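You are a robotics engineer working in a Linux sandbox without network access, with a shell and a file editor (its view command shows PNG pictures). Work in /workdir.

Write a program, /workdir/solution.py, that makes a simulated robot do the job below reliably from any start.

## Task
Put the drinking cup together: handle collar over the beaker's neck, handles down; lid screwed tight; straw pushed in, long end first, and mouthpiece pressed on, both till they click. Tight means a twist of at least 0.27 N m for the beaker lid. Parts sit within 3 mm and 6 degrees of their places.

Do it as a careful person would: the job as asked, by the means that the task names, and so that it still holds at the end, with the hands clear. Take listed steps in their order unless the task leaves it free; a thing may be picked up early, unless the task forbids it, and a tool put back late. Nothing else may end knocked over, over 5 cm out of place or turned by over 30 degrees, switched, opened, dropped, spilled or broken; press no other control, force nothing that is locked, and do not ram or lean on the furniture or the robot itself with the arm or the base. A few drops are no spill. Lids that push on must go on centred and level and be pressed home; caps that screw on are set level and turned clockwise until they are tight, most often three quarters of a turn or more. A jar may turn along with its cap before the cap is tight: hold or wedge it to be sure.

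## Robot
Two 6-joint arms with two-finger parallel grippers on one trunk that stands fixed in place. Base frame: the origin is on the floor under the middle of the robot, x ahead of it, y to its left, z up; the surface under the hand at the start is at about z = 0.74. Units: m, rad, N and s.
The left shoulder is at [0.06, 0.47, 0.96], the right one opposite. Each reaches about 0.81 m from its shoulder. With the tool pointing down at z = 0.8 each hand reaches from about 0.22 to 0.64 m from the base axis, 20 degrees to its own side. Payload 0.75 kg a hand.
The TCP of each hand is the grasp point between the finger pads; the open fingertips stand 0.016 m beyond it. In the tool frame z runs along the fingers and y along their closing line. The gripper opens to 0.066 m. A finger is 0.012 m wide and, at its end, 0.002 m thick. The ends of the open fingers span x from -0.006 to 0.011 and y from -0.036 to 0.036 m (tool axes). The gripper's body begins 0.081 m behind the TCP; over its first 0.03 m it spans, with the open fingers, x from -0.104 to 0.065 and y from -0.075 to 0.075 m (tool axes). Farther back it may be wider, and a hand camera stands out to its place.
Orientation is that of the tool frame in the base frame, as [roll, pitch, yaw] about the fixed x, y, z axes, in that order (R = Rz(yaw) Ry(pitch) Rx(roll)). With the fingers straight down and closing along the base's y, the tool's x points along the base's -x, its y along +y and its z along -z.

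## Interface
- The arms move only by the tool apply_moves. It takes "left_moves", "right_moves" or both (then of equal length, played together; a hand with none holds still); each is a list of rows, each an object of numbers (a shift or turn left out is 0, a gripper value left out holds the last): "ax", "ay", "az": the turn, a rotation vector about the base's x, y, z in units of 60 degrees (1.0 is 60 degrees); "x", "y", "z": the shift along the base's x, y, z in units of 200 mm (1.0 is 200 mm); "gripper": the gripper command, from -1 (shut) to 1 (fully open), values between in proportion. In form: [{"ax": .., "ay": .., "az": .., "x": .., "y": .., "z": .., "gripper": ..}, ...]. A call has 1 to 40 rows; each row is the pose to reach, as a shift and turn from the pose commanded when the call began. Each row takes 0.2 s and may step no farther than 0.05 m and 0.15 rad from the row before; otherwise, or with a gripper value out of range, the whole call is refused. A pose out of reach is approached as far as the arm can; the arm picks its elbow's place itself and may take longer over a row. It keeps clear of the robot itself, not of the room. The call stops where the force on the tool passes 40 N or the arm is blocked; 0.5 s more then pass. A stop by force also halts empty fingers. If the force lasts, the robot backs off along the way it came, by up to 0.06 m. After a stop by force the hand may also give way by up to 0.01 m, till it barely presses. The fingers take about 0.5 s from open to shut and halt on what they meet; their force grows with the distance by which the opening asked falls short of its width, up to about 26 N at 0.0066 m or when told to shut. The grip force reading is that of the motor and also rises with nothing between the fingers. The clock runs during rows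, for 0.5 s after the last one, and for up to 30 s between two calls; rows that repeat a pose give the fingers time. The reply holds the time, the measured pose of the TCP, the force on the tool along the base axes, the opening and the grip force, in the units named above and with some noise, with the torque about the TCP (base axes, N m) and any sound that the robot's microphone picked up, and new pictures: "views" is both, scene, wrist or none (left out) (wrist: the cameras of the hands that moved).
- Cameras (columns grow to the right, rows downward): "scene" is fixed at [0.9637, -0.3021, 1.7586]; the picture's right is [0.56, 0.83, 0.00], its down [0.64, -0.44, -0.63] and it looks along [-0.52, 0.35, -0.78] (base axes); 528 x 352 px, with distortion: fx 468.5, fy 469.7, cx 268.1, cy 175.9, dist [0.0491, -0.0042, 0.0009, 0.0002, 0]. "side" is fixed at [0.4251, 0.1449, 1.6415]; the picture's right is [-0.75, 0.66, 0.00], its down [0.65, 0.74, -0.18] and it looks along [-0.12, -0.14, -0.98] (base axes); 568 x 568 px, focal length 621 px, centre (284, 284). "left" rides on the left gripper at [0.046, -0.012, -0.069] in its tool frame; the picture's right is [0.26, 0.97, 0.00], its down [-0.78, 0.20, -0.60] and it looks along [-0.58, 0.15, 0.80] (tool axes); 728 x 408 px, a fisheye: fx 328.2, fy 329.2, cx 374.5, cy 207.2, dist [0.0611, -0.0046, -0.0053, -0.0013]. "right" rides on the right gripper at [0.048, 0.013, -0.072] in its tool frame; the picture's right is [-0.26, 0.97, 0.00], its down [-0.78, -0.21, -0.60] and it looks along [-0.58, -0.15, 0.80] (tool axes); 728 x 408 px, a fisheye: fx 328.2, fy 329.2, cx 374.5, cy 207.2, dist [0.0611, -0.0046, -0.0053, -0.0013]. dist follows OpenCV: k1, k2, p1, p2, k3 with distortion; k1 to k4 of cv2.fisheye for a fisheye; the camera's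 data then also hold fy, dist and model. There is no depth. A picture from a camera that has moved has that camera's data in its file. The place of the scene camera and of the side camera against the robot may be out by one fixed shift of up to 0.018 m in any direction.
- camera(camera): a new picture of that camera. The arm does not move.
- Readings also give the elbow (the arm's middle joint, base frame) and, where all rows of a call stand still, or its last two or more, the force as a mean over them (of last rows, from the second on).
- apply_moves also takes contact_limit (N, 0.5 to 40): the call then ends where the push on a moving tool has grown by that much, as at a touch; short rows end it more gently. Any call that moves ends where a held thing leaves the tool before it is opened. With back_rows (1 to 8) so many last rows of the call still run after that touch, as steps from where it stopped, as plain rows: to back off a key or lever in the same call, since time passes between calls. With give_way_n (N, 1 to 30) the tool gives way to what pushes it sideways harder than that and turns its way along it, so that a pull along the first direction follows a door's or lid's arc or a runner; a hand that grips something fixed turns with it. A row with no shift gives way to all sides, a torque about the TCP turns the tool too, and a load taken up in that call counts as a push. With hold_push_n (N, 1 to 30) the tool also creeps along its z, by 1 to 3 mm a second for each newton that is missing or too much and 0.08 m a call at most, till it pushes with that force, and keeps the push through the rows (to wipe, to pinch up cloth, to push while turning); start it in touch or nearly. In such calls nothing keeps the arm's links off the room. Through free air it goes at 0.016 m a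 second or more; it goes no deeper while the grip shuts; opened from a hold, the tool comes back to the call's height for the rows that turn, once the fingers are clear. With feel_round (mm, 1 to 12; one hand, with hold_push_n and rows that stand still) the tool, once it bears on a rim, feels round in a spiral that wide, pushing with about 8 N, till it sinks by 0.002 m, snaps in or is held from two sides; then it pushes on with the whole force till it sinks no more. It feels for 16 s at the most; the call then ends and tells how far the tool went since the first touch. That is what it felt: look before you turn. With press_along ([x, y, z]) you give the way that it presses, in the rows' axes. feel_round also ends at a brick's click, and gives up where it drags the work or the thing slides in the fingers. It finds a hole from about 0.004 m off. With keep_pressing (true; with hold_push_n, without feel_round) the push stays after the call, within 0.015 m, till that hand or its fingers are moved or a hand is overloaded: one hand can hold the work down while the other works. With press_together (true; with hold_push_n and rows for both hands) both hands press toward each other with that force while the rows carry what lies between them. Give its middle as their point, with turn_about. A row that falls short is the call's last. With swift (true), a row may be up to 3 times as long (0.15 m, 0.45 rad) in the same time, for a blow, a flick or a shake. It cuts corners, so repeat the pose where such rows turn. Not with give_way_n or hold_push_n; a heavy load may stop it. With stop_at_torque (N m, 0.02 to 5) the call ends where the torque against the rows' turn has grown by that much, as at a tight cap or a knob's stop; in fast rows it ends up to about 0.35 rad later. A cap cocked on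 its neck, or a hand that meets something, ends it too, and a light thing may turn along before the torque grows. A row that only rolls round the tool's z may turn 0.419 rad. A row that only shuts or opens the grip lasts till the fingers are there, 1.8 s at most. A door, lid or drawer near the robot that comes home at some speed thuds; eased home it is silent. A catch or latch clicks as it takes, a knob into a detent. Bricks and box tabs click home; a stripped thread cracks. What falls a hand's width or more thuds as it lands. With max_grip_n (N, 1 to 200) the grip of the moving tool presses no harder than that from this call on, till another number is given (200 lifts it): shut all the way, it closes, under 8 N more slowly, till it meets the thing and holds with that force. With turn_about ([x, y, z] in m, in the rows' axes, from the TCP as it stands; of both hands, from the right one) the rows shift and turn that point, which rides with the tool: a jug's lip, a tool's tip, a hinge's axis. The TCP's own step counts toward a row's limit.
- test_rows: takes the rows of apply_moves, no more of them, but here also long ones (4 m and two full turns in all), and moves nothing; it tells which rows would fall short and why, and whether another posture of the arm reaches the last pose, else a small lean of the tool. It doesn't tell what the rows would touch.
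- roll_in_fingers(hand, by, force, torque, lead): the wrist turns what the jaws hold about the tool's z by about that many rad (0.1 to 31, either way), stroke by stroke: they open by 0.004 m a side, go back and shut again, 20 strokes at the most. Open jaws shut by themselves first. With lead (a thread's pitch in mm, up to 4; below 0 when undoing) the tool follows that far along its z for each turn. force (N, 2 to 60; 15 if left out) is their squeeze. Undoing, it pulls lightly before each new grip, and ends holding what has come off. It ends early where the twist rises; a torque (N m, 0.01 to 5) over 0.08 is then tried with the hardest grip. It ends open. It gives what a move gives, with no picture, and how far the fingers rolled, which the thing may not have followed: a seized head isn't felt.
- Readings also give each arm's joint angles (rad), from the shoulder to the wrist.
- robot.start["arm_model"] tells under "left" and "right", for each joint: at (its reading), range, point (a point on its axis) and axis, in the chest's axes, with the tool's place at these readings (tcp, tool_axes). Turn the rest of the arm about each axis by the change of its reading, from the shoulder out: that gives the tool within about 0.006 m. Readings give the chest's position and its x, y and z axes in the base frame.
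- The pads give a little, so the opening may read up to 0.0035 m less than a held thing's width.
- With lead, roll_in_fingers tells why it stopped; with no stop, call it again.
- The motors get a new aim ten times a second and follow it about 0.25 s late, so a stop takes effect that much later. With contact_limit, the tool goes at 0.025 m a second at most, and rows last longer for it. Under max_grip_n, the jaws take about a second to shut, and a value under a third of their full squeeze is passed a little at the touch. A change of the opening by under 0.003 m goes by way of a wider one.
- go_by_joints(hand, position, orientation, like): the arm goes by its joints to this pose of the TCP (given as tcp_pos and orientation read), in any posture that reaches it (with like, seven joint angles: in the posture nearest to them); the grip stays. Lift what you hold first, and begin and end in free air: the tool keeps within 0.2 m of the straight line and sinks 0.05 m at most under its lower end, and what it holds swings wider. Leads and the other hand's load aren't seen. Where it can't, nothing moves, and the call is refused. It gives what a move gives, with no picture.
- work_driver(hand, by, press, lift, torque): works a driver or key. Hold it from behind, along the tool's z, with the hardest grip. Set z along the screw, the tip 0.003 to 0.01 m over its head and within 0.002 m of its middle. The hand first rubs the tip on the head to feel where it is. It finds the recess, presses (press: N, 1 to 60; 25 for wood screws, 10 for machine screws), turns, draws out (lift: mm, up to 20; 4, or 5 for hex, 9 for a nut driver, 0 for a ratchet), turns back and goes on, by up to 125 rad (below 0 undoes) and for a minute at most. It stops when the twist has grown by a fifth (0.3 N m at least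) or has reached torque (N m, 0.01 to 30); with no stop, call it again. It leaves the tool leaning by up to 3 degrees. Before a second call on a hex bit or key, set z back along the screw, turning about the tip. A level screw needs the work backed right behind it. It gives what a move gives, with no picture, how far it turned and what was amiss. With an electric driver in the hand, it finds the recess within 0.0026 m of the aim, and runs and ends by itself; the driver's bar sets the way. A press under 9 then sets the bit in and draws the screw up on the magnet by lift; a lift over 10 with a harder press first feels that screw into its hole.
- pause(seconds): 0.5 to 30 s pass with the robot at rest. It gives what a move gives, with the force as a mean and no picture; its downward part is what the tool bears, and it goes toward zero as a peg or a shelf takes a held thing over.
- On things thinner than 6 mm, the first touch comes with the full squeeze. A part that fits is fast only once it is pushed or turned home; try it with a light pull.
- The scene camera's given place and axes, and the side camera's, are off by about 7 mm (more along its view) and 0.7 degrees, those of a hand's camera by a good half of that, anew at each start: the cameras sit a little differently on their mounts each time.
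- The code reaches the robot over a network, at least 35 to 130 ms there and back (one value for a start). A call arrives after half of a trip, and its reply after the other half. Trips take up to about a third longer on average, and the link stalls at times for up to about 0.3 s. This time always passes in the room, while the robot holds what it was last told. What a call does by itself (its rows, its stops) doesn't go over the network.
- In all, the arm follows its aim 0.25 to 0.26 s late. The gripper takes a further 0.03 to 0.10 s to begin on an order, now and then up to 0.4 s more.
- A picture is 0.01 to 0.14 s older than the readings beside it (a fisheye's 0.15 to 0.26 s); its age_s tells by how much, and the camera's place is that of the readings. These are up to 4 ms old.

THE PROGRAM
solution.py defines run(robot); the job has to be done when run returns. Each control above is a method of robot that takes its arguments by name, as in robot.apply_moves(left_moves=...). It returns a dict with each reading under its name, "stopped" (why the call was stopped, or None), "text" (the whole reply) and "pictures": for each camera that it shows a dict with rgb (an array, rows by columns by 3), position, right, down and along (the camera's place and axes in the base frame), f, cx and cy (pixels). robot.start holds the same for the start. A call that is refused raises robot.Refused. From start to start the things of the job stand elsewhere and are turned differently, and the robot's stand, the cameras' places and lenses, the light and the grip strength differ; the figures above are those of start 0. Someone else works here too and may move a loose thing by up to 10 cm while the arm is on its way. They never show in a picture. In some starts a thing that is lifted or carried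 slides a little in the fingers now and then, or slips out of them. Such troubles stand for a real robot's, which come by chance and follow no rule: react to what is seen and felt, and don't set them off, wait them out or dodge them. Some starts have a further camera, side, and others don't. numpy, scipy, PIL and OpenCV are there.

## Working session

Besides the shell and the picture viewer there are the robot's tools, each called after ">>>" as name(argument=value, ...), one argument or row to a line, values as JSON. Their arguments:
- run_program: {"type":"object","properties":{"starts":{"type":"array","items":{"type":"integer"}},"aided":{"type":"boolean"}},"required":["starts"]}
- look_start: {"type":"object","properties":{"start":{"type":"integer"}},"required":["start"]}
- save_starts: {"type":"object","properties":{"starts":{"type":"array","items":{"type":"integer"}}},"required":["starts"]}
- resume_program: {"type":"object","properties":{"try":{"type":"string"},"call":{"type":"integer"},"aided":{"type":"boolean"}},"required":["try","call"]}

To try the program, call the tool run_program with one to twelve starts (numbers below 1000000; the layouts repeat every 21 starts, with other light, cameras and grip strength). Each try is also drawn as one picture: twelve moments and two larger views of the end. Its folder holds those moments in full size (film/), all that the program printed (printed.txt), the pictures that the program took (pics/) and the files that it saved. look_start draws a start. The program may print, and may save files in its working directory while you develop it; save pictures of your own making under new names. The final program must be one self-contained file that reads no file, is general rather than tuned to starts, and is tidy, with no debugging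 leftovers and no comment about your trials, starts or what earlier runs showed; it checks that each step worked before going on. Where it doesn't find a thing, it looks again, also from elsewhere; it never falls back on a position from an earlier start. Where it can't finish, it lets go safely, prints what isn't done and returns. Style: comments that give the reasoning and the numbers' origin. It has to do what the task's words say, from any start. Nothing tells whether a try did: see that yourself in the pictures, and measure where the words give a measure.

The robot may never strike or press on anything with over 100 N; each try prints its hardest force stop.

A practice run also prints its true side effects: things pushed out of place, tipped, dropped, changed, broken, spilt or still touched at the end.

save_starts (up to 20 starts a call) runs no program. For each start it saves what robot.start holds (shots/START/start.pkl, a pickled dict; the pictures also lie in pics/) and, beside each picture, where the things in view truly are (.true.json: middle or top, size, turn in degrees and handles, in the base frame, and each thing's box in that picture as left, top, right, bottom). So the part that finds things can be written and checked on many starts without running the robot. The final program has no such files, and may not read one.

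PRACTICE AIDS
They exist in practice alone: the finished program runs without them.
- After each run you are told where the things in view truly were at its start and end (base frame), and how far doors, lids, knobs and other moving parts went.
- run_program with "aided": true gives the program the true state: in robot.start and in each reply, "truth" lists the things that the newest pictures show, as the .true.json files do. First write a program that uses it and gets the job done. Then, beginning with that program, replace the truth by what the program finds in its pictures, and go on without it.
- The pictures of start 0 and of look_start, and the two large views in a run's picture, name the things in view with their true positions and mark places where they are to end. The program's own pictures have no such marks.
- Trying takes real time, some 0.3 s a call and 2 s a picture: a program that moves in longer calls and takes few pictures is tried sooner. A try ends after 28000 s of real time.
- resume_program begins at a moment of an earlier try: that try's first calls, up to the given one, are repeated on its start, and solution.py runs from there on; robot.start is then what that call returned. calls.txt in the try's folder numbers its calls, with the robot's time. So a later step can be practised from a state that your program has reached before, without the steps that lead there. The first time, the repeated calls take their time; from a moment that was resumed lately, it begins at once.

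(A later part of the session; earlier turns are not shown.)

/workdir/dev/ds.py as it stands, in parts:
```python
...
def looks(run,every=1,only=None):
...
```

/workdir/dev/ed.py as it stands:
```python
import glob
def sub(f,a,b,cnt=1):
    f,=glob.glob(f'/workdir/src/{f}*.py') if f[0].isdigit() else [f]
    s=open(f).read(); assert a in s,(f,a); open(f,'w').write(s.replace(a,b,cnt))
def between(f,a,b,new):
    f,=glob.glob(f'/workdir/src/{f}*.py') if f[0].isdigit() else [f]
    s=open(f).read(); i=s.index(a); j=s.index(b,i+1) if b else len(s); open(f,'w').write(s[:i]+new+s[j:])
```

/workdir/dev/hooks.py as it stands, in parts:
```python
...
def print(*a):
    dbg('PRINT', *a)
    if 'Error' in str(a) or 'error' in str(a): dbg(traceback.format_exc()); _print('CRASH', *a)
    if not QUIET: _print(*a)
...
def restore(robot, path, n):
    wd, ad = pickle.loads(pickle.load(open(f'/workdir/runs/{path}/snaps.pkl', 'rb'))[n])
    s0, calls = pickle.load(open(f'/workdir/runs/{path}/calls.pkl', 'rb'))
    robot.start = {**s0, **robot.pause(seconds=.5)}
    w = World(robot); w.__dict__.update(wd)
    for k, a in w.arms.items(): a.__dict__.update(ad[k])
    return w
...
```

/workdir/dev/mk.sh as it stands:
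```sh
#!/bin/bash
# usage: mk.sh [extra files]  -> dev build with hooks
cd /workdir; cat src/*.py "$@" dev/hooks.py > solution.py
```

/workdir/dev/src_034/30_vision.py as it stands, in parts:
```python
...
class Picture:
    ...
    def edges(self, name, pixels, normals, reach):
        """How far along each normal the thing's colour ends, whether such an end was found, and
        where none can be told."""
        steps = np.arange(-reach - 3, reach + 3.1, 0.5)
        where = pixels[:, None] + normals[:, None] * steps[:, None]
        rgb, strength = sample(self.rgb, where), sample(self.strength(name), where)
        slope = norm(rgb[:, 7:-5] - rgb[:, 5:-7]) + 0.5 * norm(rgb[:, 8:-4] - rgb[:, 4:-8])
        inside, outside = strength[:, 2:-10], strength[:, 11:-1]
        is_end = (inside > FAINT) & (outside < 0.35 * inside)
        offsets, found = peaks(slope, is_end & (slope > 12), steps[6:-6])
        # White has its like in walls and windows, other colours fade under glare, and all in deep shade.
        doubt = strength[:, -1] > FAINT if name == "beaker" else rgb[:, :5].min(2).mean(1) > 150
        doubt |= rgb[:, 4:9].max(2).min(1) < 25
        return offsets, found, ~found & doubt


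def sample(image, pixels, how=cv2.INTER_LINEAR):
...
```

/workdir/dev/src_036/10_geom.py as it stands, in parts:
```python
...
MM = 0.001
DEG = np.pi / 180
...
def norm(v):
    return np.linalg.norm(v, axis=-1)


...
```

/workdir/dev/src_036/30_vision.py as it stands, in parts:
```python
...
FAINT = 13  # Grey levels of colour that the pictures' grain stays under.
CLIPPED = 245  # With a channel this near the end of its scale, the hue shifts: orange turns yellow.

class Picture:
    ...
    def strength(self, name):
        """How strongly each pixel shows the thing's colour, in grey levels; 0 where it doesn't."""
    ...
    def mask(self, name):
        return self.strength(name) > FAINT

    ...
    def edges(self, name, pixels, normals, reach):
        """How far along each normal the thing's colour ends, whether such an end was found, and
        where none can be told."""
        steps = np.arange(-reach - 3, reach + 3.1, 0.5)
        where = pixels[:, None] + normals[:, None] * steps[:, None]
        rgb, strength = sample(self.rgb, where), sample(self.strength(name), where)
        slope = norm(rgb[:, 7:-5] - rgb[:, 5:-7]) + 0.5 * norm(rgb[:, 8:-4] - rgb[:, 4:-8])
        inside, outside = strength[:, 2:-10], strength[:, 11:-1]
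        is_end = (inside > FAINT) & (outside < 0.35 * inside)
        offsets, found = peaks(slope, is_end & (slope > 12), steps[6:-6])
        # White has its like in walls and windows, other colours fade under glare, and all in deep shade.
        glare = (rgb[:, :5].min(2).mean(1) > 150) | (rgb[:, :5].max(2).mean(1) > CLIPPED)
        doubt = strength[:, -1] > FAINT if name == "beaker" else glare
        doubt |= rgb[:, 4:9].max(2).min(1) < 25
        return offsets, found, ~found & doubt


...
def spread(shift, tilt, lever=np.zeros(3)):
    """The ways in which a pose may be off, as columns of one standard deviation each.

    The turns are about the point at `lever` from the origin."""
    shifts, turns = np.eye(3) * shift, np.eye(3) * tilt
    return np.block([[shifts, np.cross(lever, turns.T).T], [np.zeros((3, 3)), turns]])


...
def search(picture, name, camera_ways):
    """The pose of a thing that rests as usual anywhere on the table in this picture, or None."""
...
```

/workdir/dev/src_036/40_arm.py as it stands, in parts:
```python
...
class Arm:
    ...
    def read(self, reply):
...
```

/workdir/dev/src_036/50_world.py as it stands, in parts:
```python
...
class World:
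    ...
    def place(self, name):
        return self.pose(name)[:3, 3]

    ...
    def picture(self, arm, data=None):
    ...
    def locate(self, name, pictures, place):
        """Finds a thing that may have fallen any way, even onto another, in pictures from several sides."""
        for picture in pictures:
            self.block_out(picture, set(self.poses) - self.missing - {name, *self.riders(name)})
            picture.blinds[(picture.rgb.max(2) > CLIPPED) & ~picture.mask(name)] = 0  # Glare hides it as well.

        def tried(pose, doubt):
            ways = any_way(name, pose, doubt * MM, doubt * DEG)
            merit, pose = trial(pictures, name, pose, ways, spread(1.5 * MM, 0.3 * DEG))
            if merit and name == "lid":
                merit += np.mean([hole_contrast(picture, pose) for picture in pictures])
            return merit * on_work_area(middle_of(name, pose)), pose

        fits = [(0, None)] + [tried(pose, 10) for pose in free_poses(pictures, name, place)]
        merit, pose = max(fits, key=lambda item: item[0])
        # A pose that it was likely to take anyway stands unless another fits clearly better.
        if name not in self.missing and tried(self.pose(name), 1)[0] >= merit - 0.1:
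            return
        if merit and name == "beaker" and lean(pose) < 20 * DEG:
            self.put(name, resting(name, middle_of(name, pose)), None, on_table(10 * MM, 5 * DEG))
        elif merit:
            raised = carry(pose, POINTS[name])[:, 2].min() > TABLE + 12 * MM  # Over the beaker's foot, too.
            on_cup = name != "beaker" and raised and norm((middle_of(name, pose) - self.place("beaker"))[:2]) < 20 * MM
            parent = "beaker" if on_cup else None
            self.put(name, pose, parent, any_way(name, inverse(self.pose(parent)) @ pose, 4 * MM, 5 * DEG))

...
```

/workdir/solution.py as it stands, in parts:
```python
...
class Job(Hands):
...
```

```bash
cd /workdir && cat src/70_job.py; cat dev/sv.py dev/ds.py
```

```text
# ---------------------------------------------------------------------------------------------
# The job
# ---------------------------------------------------------------------------------------------

TIGHT = 0.37  # N m beyond the wrist's friction: the 0.27 asked for, and three times the reading's noise.
MOST_STEPS, MOST_SETBACKS = 60, 16  # With nothing amiss, the job takes about 15 steps.


class Job(Hands):
    def __init__(self, robot):
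        super().__init__(robot)
        self.fast = set()  # Parts that were seen to seat (the collar), felt to be tight or heard to click.
        self.made_way = set()  # Parts for which the cup has been moved since they were last taken up.
        self.twists = {arm: [0.1] for arm in self.arms}  # Read while the lid still ran freely.

    def on_cup(self, name, slack):
        """Whether a part is centred and level on the cup, at most `slack` over its seat."""
        if self.world.parents.get(name) != "beaker" or name in self.world.missing:
            return False
        pose = self.world.poses[name]
        middle = carry(pose, 100 * MM * EZ if name == "straw" else MOUTH[name])
        # A seat, a catch or a tight thread places a part more exactly than the pictures can measure it.
        doubt = 2.5 if name in self.fast else 1
        return (norm(middle[:2]) < doubt * 2.8 * MM and lean(pose) < doubt * 5 * DEG
                and -7 * MM < pose[2, 3] - SEAT[name] < doubt * slack)

    def done(self, name):
        if name == "collar":  # It was checked before the lid went on, and can't get past that.
            return self.on_cup(name, 2.5 * MM) or self.world.parents.get("lid") == "beaker"
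        return name in self.fast and self.on_cup(name, 2.5 * MM)

    def undone(self):
        return [name for name in SEAT if not self.done(name)]

    def in_hand(self):
        return [name for arm in self.arms for name in self.world.riders(arm.name)]

    def advance(self):
        """Does the next thing that the state of the parts calls for."""
        world, name = self.world, self.undone()[0]
        blind = [arm for arm in self.arms if arm.mount is None]
        source = world.parents.get(name, "holder" if name in IN_HOLDER else None)
        held = self.in_hand()
        needed = held if "beaker" in held else held + ["beaker", source, name]
        lost = [thing for thing in needed if thing in world.missing]
        if blind:
            self.calibrate(blind[0])
        elif not self.surveyed:
            self.survey()
        elif lost:
            self.find(lost[0])
        elif held:
            self.handle(held[0], to_cup=held[0] == name and (name != "lid" or self.well_placed()))
        elif world.parents.get("lid") != "beaker" and not self.well_placed():
            self.handle("beaker", to_cup=False)
        elif name == "lid" and not self.well_placed(2 * AWKWARD):  # The lid has to come off for the beaker to be moved.
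            self.handle("lid", to_cup=False)
        elif name != "collar" and self.on_cup(name, ENTRY[name] - SEAT[name] - 2 * MM):
            self.screw() if name == "lid" else self.press_again(name)
        else:
            self.handle(name, to_cup=True)
        if not self.undone():
            self.inspect()

    def well_placed(self, most_strain=1):
        """Whether the beaker stands where a hand can turn the lid from straight above, with room for the handles."""
        place = self.world.place("beaker")
        cramp = max(65 * MM - elbow_room(obstacles(self.world, "beaker", *SEAT), place), 0) / (10 * MM)
        strain = min(screwing_strain(arm, place) for arm in self.arms)
        return max(cramp, strain) < most_strain and lean(self.world.pose("beaker")) < 10 * DEG

    def handle(self, name, to_cup):
        """Takes a thing up, or if it is in a hand, brings it where it is to go."""
        planner = self.planner(name)
        plan = planner.to_cup() if to_cup else planner.to_table()
        if planner.held is None:
            self.fetch(name, plan, cramped=plan.cost == np.inf or planner.taking.min() > AWKWARD)
        elif plan.cost == np.inf:
            self.put_aside(name)
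        elif plan.fitting:
            self.fit(name, plan.arm, plan.goal)
        else:
            self.set_down(name, plan.goal)

    def fetch(self, name, plan, cramped):
        """Takes a thing up as planned, or first the cup, if that is in the way."""
        if name not in self.made_way and self.hemmed_in(name, cramped):
            way_out = self.planner("beaker").to_table()
            if way_out.cost < np.inf:
                self.take("beaker", way_out)
                self.made_way.add(name)
                return
        if plan.cost == np.inf:
            self.world.missing.add(name)  # Its pose may be misjudged.
            raise Setback(f"no hand can take the {name} as it lies")
        self.fast.discard(name)
        self.take(name, plan)
        self.made_way.discard(name)

    def hemmed_in(self, name, cramped):
        """Whether a part is hard to get at beside the cup, or lies under a handle and would tip it if lifted."""
        world, points = self.world, points_of(self.world, [name])
        if name == "beaker" or world.parents[name]:
            return False
        low = points[points[:, 2] < TABLE + SEAT["collar"], :2]
        roof = KDTree(points_of(world, world.riders("beaker"))[:, :2])
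        near = norm(low - world.place("beaker")[:2]) < 0.12  # The hand is about that wide.
        return (cramped and near.any()) or (roof.query(low)[0] < 6 * MM).any()

    def over_cup(self, name, height):
        """The tool's pose that has the part upright on the cup's axis, its underside at `height`."""
        part, cup = self.world.pose(name), self.world.pose("beaker")
        goal = make_pose(carry(cup, height * EZ), turn_onto(part[:3, 2], EZ) @ part[:3, :3])
        # The straw and the mouthpiece go into what is there, even if that is a little off the axis.
        below = {"straw": "lid", "mouthpiece": "straw"}.get(name, "beaker")
        goal[:2, 3] = carry(self.world.pose(below), HEIGHT[below] * EZ)[:2]
        return goal @ inverse(self.world.poses[name])

    def look_at_cup(self, name):
        before = self.world.place("beaker")
        self.look_holding(name, *self.arms)
        if "beaker" in self.world.missing or norm(self.world.place("beaker") - before) > 20 * MM:
            raise Setback("the cup isn't where it was")

    def fit(self, name, arm, goal):
        """Lines a part up over the cup, with the other hand watching from the side, and lowers it."""
        world = self.world
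        seat = goal @ inverse(world.poses[name])
        above = shifted(seat, (ENTRY[name] - SEAT[name] + 20 * MM) * EZ)
        # With the long straw, the hand's own camera sees the cup only from a little short of it.
        short = shifted(above, 60 * MM * unit(above[:3, 0] * [1, 1, 0])) if name == "straw" else above
        self.travel(arm, short if arm.strain(short) < arm.strain(above) + 1 else above)
        self.watch(self.other(arm), carry(goal, MOUTH[name] + (ENTRY[name] - SEAT[name]) * EZ), [seat, above, short])
        self.look_at_cup(name)
        arm.move(self.over_cup(name, ENTRY[name] + 18 * MM))
        arm.heard = ""
        for _ in range(6):  # The joints stick and slip by about as much as the parts have play.
            if self.enter(name, arm):
                break
            arm.move(self.over_cup(name, ENTRY[name] + 10 * MM), 5 * MM)
        else:
            self.put_aside(name)  # To be looked at and taken afresh.
            raise Setback(f"the {name} won't go on")
        # The lid comes to rest on its thread, up to 5 mm over its seat.
        arm.move(self.over_cup(name, SEAT[name] + (3 * MM if name == "lid" else 0)), 4 * MM)
        if name in IN_HOLDER:
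            self.press(name, arm)
        self.leave(name, arm, world.pose(name))

    def enter(self, name, arm):
        """Tries to start a part on its way; the arm's softness keeps a miss down to a few newtons."""
        world = self.world
        for look in range(4):
            self.look_at_cup(name)
            tool, mouth = self.over_cup(name, ENTRY[name] + 6 * MM), carry(world.poses[name], MOUTH[name])
            miss = carry(tool, mouth) - carry(arm.pose(), mouth)
            if look and norm(miss[:2]) < 0.6 * MM and lean(world.pose(name)) < 1.5 * DEG:
                break
            arm.settle(tool, mouth)
        depth = 7 * MM if name in ("lid", "mouthpiece") else 11 * MM
        arm.move(self.over_cup(name, ENTRY[name] - depth), 2.5 * MM)
        world.loosen(name, 2)
        world.loosen("beaker", 2)
        self.look_at_cup(name)
        mouth = carry(world.pose(name), MOUTH[name]) - MOUTH[name] - world.place("beaker")
        # Standing on the rim, a part seems up to 2 mm deep; the wide collar, tipping, twice that.
        inside = ENTRY[name] - mouth[2] > (5.5 if name == "collar" else 3.5) * MM
        return inside and norm(mouth[:2]) < 3 * MM and lean(world.pose(name)) < 6 * DEG

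    def press(self, name, arm):
        """Presses harder step by step until the part clicks."""
        for aim in [arm.pressing(force) for force in (3, 6, 9, 12, 15, 18)]:
            if not ("snap" in arm.heard or "click" in arm.heard):
                arm.play([(arm.aim + aim) / 2, aim])
        if "snap" in arm.heard or "click" in arm.heard:
            self.fast.add(name)
        arm.play([arm.slack()])

    def press_again(self, name):
        """For a part that has found its place but hasn't clicked."""
        plan = self.planner(name).to_cup()
        if plan.cost == np.inf or not plan.fitting:
            raise Setback(f"no hand can press the {name} home")
        self.grip(name, plan.arm, plan.grasp, plan.start)
        plan.arm.heard = ""
        self.press(name, plan.arm)
        self.leave(name, plan.arm, self.world.pose(name))
        if self.on_cup(name, 1 * MM):  # It was home already, and its click went unheard.
            self.fast.add(name)

    def leave(self, name, arm, pose):
        """Lets go of a part on the cup and looks where it has come to rest."""
        lever = 100 * MM * EZ if name == "straw" else MOUTH[name]
        self.world.put(name, pose, "beaker", spread(2 * MM, 2 * DEG, lever=lever))
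        self.world.loosen("beaker", 3)
        self.let_go(arm)
        self.world.look(*self.arms)
        if name == "collar" and self.on_cup(name, 2.5 * MM):
            self.fast.add(name)

    def screw(self):
        """One stroke on the lid, of up to five sixths of a turn."""
        world = self.world
        arm = min(self.arms, key=lambda arm: screwing_strain(arm, world.place("lid")))
        joints = arm.joints_for(arm.down(world.place("lid") + SCREWING.tool[:3, 3]))
        if joints is None:
            raise Setback("no hand can turn the lid")
        joints[5] = -2.7 * arm.side  # The wrist, wound back.
        tool = arm.pose_at(joints)
        self.travel(arm, shifted(tool, LIFT * EZ))
        self.watch(self.other(arm), world.place("lid"), all_round(tool, 12) + [arm.pose()])
        self.grip("lid", arm, SCREWING, tool @ inverse(SCREWING.tool))
        if self.stroke(arm):
            world.loosen("lid", 15)
            world.loosen("beaker", 3)
            world.look(*self.arms)
            # A lid that jams askew gives a twist too, but stays high: then it is backed off again.
            if self.on_cup("lid", 2.5 * MM):
                self.fast.add("lid")
            elif "lid" in world.seen:
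                arm.play([arm.slack(), np.r_[arm.slack()[:5], joints[5]]])
        self.leave("lid", arm, world.pose("lid"))

    def stroke(self, arm):
        """Turns the wrist clockwise till it reads TIGHT or is at its end.

        Pressing the cup on the table holds it: its foot grips with 0.03 N m for each newton. The
        twist read is what passes through the thread, so a cup that turns along can't fake it."""
        light, hard = arm.pressing(17), arm.pressing(28)
        arm.play(np.linspace(arm.aim, light, 4)[1:])
        roll, twist, stiff_steps = light[5], 0, 0
        while roll * arm.side < 2.55:
            stiff = twist > 0.12
            stiff_steps += stiff
            roll += (0.07 if stiff else 0.3) * arm.side
            # Two short steps take a held cup from snug to tight; if they don't, it slips.
            arm.play([np.r_[(hard if stiff_steps > 2 else light)[:5], roll]])
            if not stiff:
                self.twists[arm].append(arm.twist)
            twist = arm.twist - min(np.median(self.twists[arm]), 0.2)
            if twist > TIGHT:
                arm.play([arm.aim] * 2)  # At rest the friction lets go, and the twist itself is left.
                if arm.twist > TIGHT - 0.03:
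                    return True
        return False

    def recover(self):
        """After a setback: stops pressing, notes what has dropped and lifts the hands clear."""
        self.world.note_drops()
        for arm in self.arms:
            self.attempt(arm.swing)
            if not self.world.riders(arm.name) and arm.squeeze > 3:
                arm.jaws(min(arm.gap + 24 * MM, OPEN))
            if arm.pose()[2, 3] < TABLE + 0.16:
                arm.lift(30 * MM)

    def inspect(self):
        """Looks at the whole cup from both sides, with the hands off it."""
        top = self.world.place("beaker") + 0.1 * EZ
        for arm in sorted(self.arms, key=lambda arm: norm(arm.pose()[:3, 3] - top)):
            self.watch(arm, top, [self.other(arm).pose()])
        for name in SEAT:
            self.world.loosen(name, 5)
        self.world.look(*self.arms)

    def attempt(self, step, *arguments):
        """Runs a step and tells whether it went through."""
        try:
            step(*arguments)
        except Exception as setback:  # Whatever goes wrong, the hands must still get to let go safely.
            print(f"{type(setback).__name__}: {setback}")
            return False
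        return True


def run(robot):
    job, setbacks = Job(robot), 0
    for _ in range(MOST_STEPS):
        if not job.undone() or setbacks == MOST_SETBACKS:
            break
        if not job.attempt(job.advance):
            setbacks += 1
            job.attempt(job.recover)
    for name in job.in_hand():
        job.attempt(job.put_aside, name)
    for arm in job.arms:
        job.attempt(job.park, arm)
    for name in job.undone():
        print(f"Not done: the {name} isn't fitted.")
# survey pictures of a run, offline
import sys,pickle,glob,time,types,re
sys.path.insert(0,'/workdir/dev')
exec(''.join(open(f).read() for f in sorted(glob.glob('/workdir/src/*.py'))))
from lay import things
from mont import mont
np.set_printoptions(precision=3,suppress=True,linewidth=200)
def load(run):
    s0,calls=pickle.load(open(f'/workdir/runs/{run}/calls.pkl','rb')); snaps=pickle.load(open(f'/workdir/runs/{run}/snaps.pkl','rb'))
    return s0,calls,snaps
def world_at(s0,snaps,n):
    wd,ad=pickle.loads(snaps[n]); w=World(types.SimpleNamespace(start=s0)); w.__dict__.update(wd)
    for k,a in w.arms.items(): a.__dict__.update(ad[k])
    return w
def data_at(calls,n):
    (h,p),=calls[n-1][2]['pictures'].items(); return h,dict(p,rgb=cv2.imdecode(p['rgb'],1))
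def survey(run,count=6):
    s0,calls,snaps=load(run); ns=sorted(snaps)[:count]; W=world_at(s0,snaps,ns[-1]); views=[]
    for n in ns:
        w=world_at(s0,snaps,n); h,d=data_at(calls,n); views.append((W.arms[h],w.picture(w.arms[h],d),w.arms[h].joints))
    return W,views
# dataset of looks: yields (run, n, world, pictures, guesses, ok names)
exec(open('/workdir/dev/sv.py').read())
TN = {'beaker': 'drinking beaker', 'collar': 'handle collar', 'lid': 'beaker lid', 'straw': 'valve straw', 'mouthpiece': 'mouthpiece', 'holder': 'straw holder'}
def looks(run,every=1,only=None):
    s0,calls,snaps=load(run)
    for n in sorted(snaps)[::every]:
        if only and n not in only: continue
        w=world_at(s0,snaps,n); pics={}; T={}
        for m in (n-1,n):
            if calls[m-1][0]=='camera' and (m==n or (m not in snaps and calls[m-1][1]['camera'] in w.arms)):
                h,d=data_at(calls,m); pics[h]=w.picture(w.arms[h],d); pics[h].carrier,=independent((w.arms[h].pose(),spread(0,0),None)); pics[h].data=d
                T.update({t['name']:t for t in calls[m-1][2].get('truth') or []})
        gs=independent(*[(w.pose(k),spread(0,0),k) for k in w.poses])
        ok={k for k in w.poses if TN[k] in T and norm(middle_of(k,w.pose(k))-T[TN[k]]['centre'])<.011}
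        yield n,w,pics,gs,ok
```

```bash
cd /workdir && ls -d runs/036* runs/022* runs/035* && cat > dev/gl.py <<'EOF'
exec(open('/workdir/dev/ds.py').read())
run=sys.argv[1]; cnt=int(sys.argv[2])
import itertools
tot={}
for n,w,pics,gs,ok in itertools.islice(looks(run),cnt):
    for h,p in pics.items():
        for name in ('holder','beaker','collar','lid'):
            r=[]
            for c in (245,999):
                CLIPPED=c
                pose=search(p,name,spread(4*MM,1.5*DEG))
                r.append(None if pose is None else pose[:2,3])
            a,b=r
            k=(name,a is not None,b is not None)
            tot[k]=tot.get(k,0)+1
            if (a is None)!=(b is None) or (a is not None and norm(a-b)>.005): print(run,n,h,name,a,b, w.place(name) if name in w.poses else None)
print(run,{k:v for k,v in tot.items() if k[1] or k[2]})
EOF
export OMP_NUM_THREADS=1; nproc; (for r in $(ls runs | grep -E '^(036|022|035)'); do echo $r 6; done) | timeout 550 xargs -P 4 -L1 python3 dev/gl.py
```

```text
runs/022_start116
runs/022_start117
runs/022_start118
runs/022_start119
runs/022_start120
runs/022_start121
runs/022_start122
runs/022_start123
runs/022_start124
runs/022_start125
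runs/035_start10
runs/035_start12
runs/035_start13
runs/035_start14
runs/035_start15
runs/035_start16
runs/035_start8
runs/035_start9
runs/036_start12
1
022_start118 {('holder', True, True): 4, ('collar', True, True): 5, ('lid', True, True): 3, ('beaker', True, True): 4}
022_start117 {('holder', True, True): 4, ('beaker', True, True): 4, ('collar', True, True): 5, ('lid', True, True): 2}
022_start119 {('holder', True, True): 4, ('beaker', True, True): 4, ('collar', True, True): 5, ('lid', True, True): 3}
022_start116 {('holder', True, True): 5, ('beaker', True, True): 4, ('collar', True, True): 4, ('lid', True, True): 2}
022_start120 {('holder', True, True): 4, ('beaker', True, True): 5, ('collar', True, True): 5, ('lid', True, True): 3}
022_start123 {('beaker', True, True): 4, ('collar', True, True): 5, ('lid', True, True): 4, ('holder', True, True): 2}
022_start121 {('holder', True, True): 4, ('beaker', True, True): 5, ('collar', True, True): 5, ('lid', True, True): 3}
022_start122 {('holder', True, True): 4, ('beaker', True, True): 4, ('collar', True, True): 5, ('lid', True, True): 3}
022_start124 {('holder', True, True): 4, ('beaker', True, True): 6, ('collar', True, True): 4, ('lid', True, True): 3}
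035_start10 {('beaker', True, True): 6, ('collar', True, True): 4, ('lid', True, True): 3, ('holder', True, True): 3}
022_start125 {('holder', True, True): 4, ('beaker', True, True): 4, ('collar', True, True): 6, ('lid', True, True): 4}
035_start12 {('holder', True, True): 5, ('beaker', True, True): 6, ('collar', True, True): 5, ('lid', True, True): 2}
035_start14 {('beaker', True, True): 4, ('collar', True, True): 5, ('lid', True, True): 3, ('holder', True, True): 3}
035_start13 {('holder', True, True): 4, ('beaker', True, True): 4, ('collar', True, True): 5, ('lid', True, True): 3}
035_start15 {('holder', True, True): 4, ('beaker', True, True): 5, ('collar', True, True): 5, ('lid', True, True): 3}
035_start16 {('holder', True, True): 4, ('beaker', True, True): 5, ('collar', True, True): 5, ('lid', True, True): 3}
035_start9 {('holder', True, True): 5, ('beaker', True, True): 4, ('collar', True, True): 4, ('lid', True, True): 3}
035_start8 {('holder', True, True): 5, ('beaker', True, True): 4, ('collar', True, True): 5, ('lid', True, True): 3}
036_start12 12 left collar [0.353 0.043] None [0.353 0.042 0.74 ]
036_start12 12 left lid [0.373 0.031] None [0.369 0.014 0.74 ]
036_start12 21 left lid [0.369 0.016] None [0.369 0.014 0.74 ]
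036_start12 27 right lid [0.36  0.083] None [0.351 0.009 0.824]
036_start12 {('holder', True, True): 5, ('collar', True, False): 1, ('lid', True, False): 3, ('collar', True, True): 3, ('beaker', True, True): 1}
```

```bash
cd /workdir && python3 - <<'EOF'
exec(open('/workdir/dev/ed.py').read())
sub('30','''CLIPPED = 245  # With a channel this near the end of its scale, the hue shifts: orange turns yellow.''','''CLIPPED = 245  # With red this near the end of its scale, the mouthpiece's orange turns yellow.''')
sub('30','''        glare = (rgb[:, :5].min(2).mean(1) > 150) | (rgb[:, :5].max(2).mean(1) > CLIPPED)
        doubt = strength[:, -1] > FAINT if name == "beaker" else glare
        doubt |= rgb[:, 4:9].max(2).min(1) < 25
''','''        doubt = strength[:, -1] > FAINT if name == "beaker" else rgb[:, :5].min(2).mean(1) > 150
        doubt |= rgb[:, 4:9].max(2).min(1) < 25
        if name == "mouthpiece":
            doubt |= rgb[:, :5, 0].mean(1) > CLIPPED
''')
sub('50','''            picture.blinds[(picture.rgb.max(2) > CLIPPED) & ~picture.mask(name)] = 0  # Glare hides it as well.
''','''            if name == "mouthpiece":  # Glare hides it as well.
                picture.blinds[(picture.rgb[..., 0] > CLIPPED) & ~picture.mask(name)] = 0
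''')
EOF
python3 dev/lint.py; grep -n -E '^\[(7[4-9][0-9]) ' runs/035_start12/log.txt | cut -c1-220 | head -40; cat dev/drop2.py
```

```text
blank runs 0 lines 2076
441:[742 1194s] look lr bea 31/33[5 1 0] col 94/111[6 0 0]t0/1 lid 33/33[5 1 0] hol 113/113[7 1 -4] str 96/100[5 0 0]t1/0 mou 41/44[7 1 0] 0.3s
442:[742 1194s] < enter True str[347. 23.] y78 t1 z98
443:[743 1200s] > press straw right
444:[744 1201s]   TEXT apply_moves heard: snap
445:[745 1201s] < press heard: snap
446:[745 1201s] > leave straw right 
447:[750 1206s] look lr bea 31/31[5 1 0] col 123/143[5 0 0] lid 162/165[5 1 0] hol 120/120[6 1 -4] str 70/85[6 0 0]t0/2 mou 41/45[6 1 0] 0.3s
448:[750 1206s] < leave [3.1 -1.2 18.4] 1.54 str[347. 22.] y78 t0 z18 bea[347. 22.] y-107 t0 z0
449:[750 1206s] > take mouthpiece right c0.8 p10 w15
450:[753 1212s] look r hol 158/158[6 1 -4] mou 63/63[6 1 0] 0.2s
451:[755 1214s] look r hol 144/144[6 2 -4] mou 71/71[6 2 0] 0.2s
452:[758 1217s] look r hol 162/162[6 2 -4] mou 86/86[6 1 0] 0.2s
453:[761 1221s] look r hol 127/127[6 2 -4] mou 45/45[6 2 -1] 0.2s
454:[761 1221s] < take gap 14.00 lean 0.63
455:[761 1221s] > fit mouthpiece right 
456:[763 1226s] PRINT DROP mouthpiece 13.48
457:[764 1228s]   TEXT apply_moves heard: thud
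458:[765 1229s] PRINT Setback: dropped
459:[765 1229s] > recover
460:[768 1232s] > find mouthpiece
461:[768 1232s] > watch left 
462:[768 1232s] > park right
463:[771 1239s] look l bea 19/19[5 2 0] col 87/90[6 1 0] lid 65/66[5 2 0] hol 61/61[6 2 -4] str 31/31[6 1 0]t0/1 MISSING {'mouthpiece'} 0.2s
464:[771 1239s] > watch left 
465:[773 1242s] look l bea 34/38[4 3 0] col 144/167[5 2 0] lid 77/80[4 3 -1] hol 26/26[6 2 -4] str 49/51[5 2 0]t0/1 MISSING {'mouthpiece'} 0.2s
466:[773 1242s] > watch right 
467:[773 1242s] > park left
468:[776 1248s] look r bea 41/44[4 2 0] col 63/81[5 1 1] lid 65/65[5 2 0] hol 111/111[6 3 -4] str 44/45[5 2 0] MISSING {'mouthpiece'} 0.2s
469:[776 1248s] PRINT locate mouthpiece 3 MISSING mou[454. -19.] y-177 t99 z-2
470:[777 1248s] > watch right 
471:[779 1252s] look r bea 24/24[5 2 0] col 74/74[5 1 1] lid 2/2[5 2 0] hol 39/39[6 3 -4] MISSING {'mouthpiece'} 0.2s
472:[779 1252s] > watch right 
473:[781 1255s] look r bea 55/58[5 2 0] col 117/132[5 2 1] hol 82/82[6 3 -4] MISSING {'mouthpiece'} 0.2s
474:[781 1255s] > watch left 
475:[781 1255s] > park right
476:[784 1262s] look l bea 44/44[4 2 0] col 149/149[5 2 1] lid 61/64[5 3 0] hol 82/82[6 3 -4] MISSING {'mouthpiece'} 0.2s
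477:[784 1262s] PRINT locate mouthpiece 3 MISSING mou[454. -19.] y-177 t99 z-2
478:[785 1262s] > watch left 
479:[787 1266s] look l bea 6/6[4 2 0] col 95/97[5 2 1] lid 96/103[4 3 0] hol 69/69[6 3 -4] str 36/37[5 2 0] MISSING {'mouthpiece'} 0.2s
480:[787 1266s] > watch left 
# ---- practice only: lets go of parts over the cup ----
DROPS = {'collar': 3, 'lid': 1, 'straw': 2, 'mouthpiece': 1}
_fit = Job.fit
_rng = []
def _fit2(self, name, arm, goal):
    global MOST_STEPS, MOST_SETBACKS
    if not _rng: _rng.append(np.random.default_rng(int(abs(sum(self.robot.start['left_tcp_pos'])) * 1e4)))
    rng = _rng[0]
    if DROPS[name]:
        DROPS[name] -= 1
        above = shifted(goal @ inverse(self.world.poses[name]), (ENTRY[name] - SEAT[name] + 20 * MM) * EZ)
        self.travel(arm, above)
        a = rng.uniform(0, 7); r = rng.uniform(4, 30) * MM * (1 if name in ('collar', 'lid') else .5)
        try: arm.move(shifted(turned(above, turn(rng.normal(0, 5 * DEG, 3) * [1, 1, 0])), [r * np.cos(a), r * np.sin(a), .004]))
        except Setback: pass
        dbg('PRINT DROP', name, r * 1e3)
        arm.play([arm.aim], min(arm.gap + .005, OPEN)); arm.jaws(0)
        raise Setback('dropped')
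    _fit(self, name, arm, goal)
Job.fit = _fit2
MOST_STEPS, MOST_SETBACKS = 90, 22
_handle = Job.handle
_stuck = [0]
def _handle2(self, name, to_cup):
    try: _handle(self, name, to_cup); _stuck[0] = 0
    except Setback as e:
        _stuck[0] += 'no hand can take' in str(e)
        if _stuck[0] == 2: dbg('PRINT STUCK', name, tr(name), tr('beaker')); Job.undone = lambda self: []
        raise
Job.handle = _handle2
```

```bash
cd /workdir && cat > dev/res2.py <<'EOF'
# ---- practice only: resume with memory ----
_init0 = Job.__init__
def _init1(self, robot):
    w = restore(robot, '035_start12', 771)
    _init0(self, robot)
    self.world = w; self.arms = list(w.arms.values()); self.twists = {a: [0.1] for a in self.arms}
    self.surveyed = True; self.fast = {'collar', 'lid', 'straw'}
Job.__init__ = _init1
MOST_SETBACKS = 4
EOF
dev/mk.sh dev/res2.py && python3 -c "import ast;ast.parse(open('solution.py').read())"
```

```text
(no output)
```

>>> resume_program(
  try="035_start12",
  call=771,
  aided=true,
)

```text
start 12: the program ran to its end; ended at 1429 s after 122 calls; force stops 0; side effects: none; picture: runs/037_start12/film.png
truly, at the start (base frame, m): drinking beaker middle [0.394, 0.027, 0.789], turned -105.0 degrees; handle collar middle [0.568, 0.071, 0.771], turned 25.0 degrees; beaker lid middle [0.414, 0.181, 0.753], turned -31.0 degrees; valve straw middle [0.496, -0.07, 0.808], turned -94.0 degrees; mouthpiece middle [0.493, -0.114, 0.778], turned -94.0 degrees; foam ball middle [0.476, -0.201, 0.772], turned -87.0 degrees; straw holder middle [0.494, -0.092, 0.756], turned -94.0 degrees; tumbler middle [0.445, 0.33, 0.786], turned -90.0 degrees; lid middle [0.58, 0.33, 0.9], turned -60.0 degrees; second target rod middle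 [0.552, -0.196, 0.774], turned to -0.0 degrees (shut 0.0, open 8.0); travel mug middle [0.58, 0.33, 0.816], turned -60.0 degrees; foam ball middle [0.641, -0.087, 0.772], turned -83.0 degrees; foam ball middle [0.508, -0.392, 0.773], turned -75.0 degrees; fifth target rod middle [0.567, -0.377, 0.774], turned to 0.0 degrees (shut 0.0, open 8.0); wooden peg middle [0.43, 0.5, 0.77], turned -90.0 degrees
truly, at the end (base frame, m): drinking beaker middle [0.312, 0.024, 0.789], turned -112.0 degrees; handle collar middle [0.312, 0.024, 0.793], turned 110.0 degrees; beaker lid middle [0.312, 0.024, 0.837], turned 91.0 degrees; valve straw middle [0.312, 0.024, 0.824], turned 73.0 degrees; mouthpiece middle [0.312, 0.024, 0.893], turned 34.0 degrees; tumbler middle [0.445, 0.33, 0.786], turned -90.0 degrees; lid middle [0.58, 0.33, 0.9], turned -60.0 degrees; foam ball middle [0.476, -0.201, 0.772], turned -87.0 degrees; foam ball middle [0.508, -0.392, 0.773], turned -75.0 degrees; wooden peg middle [0.43, 0.5, 0.77], turned -90.0 degrees; travel mug middle [0.58, 0.33, 0.816], turned -60.0 degrees; second target rod middle [0.552, -0.196, 0.774], turned to -0.0 degrees (shut 0.0, open 8.0); fifth target rod middle [0.567, -0.377, 0.774], turned to 0.0 degrees (shut 0.0, open 8.0); wooden peg middle [0.43, 0.57, 0.77], turned -90.0 degrees; straw holder middle [0.494, -0.093, 0.756], turned -94.0 degrees; wooden peg middle [0.564, 0.482, 0.776], turned -90.0 degrees
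truly, parts that move: second target rod turns from 0 (shut) to 8 (open) degrees: -0 at the start, -0 to -0 on the way, -0 at the end; fifth target rod turns from 0 (shut) to 8 (open) degrees: 0 at the start, 0 to 0 on the way, 0 at the end; fourth target rod turns from 0 (shut) to 8 (open) degrees: 0 at the start, 0 to 0 on the way, 0 at the end; first target rod turns from 0 (shut) to 8 (open) degrees: -0 at the start, -0 to -0 on the way, -0 at the end; second servo bracket turns from -1 (shut) to 90 (open) degrees: -1.2 at the start, -1.2 to -1.2 on the way, -1.2 at the end
```

```bash
cd /workdir && grep -v -E ' look |> watch|> park' runs/037_start12/log.txt | cut -c1-200 | head -50; rm -rf dev/src_038; cp -r src dev/src_038; cat src/*.py > solution.py; python3 -c "import solution"
```

```text
[1 1240s] > find mouthpiece
[8 1251s] PRINT locate mouthpiece 3 ('new', None, 93, ([6., 2., -1.])) mou[454. -19.] y-177 t99 z-2
[8 1251s] > to_table 
[8 1251s] > to_table
[8 1251s] > take beaker left c0.0 p0 w62
[24 1277s] < take gap 60.50 lean 0.49
[24 1277s] > to_table
[24 1277s] > set_down beaker 
[34 1287s] > to_table 
[34 1287s] > take mouthpiece left c5.5 p90 w29
[47 1309s] < take gap 28.20 lean 102.75
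[47 1309s] > to_table 
[47 1309s] > set_down mouthpiece 
[58 1327s] > take mouthpiece left c2.2 p60 w15
[67 1340s] PRINT Setback: the mouthpiece isn't where it was
[67 1340s] > recover
[70 1344s] > find mouthpiece
[77 1359s] PRINT locate mouthpiece 3 ('kept', None, 90, ([3., 2., -1.])) mou[461. 137.] y131 t100 z-3
[77 1359s] > take mouthpiece left c3.0 p80 w15
[90 1380s] < take gap 13.70 lean 98.60
[90 1380s] > fit mouthpiece left 
[96 1394s] > enter mouthpiece left
[106 1401s] < enter True mou[311. 23.] y34 t1 z142
[107 1403s] > press mouthpiece left
[109 1405s]   TEXT apply_moves heard: snap
[110 1406s] < press heard: snap
[110 1406s] > leave mouthpiece left 
[115 1410s] < leave [0.5 0.6 138.8] 0.76 mou[312. 24.] y34 t0 z138 bea[312. 24.] y-112 t0 z0
[115 1410s] > inspect
[120 1420s] < inspect col[0.2 0. 23.1]0.2 lid[0. 0.1 84.2]0.3 str[-0.5 -0.2 18.8]0.4 mou[0.4 -0.2 138.7]0.5
```

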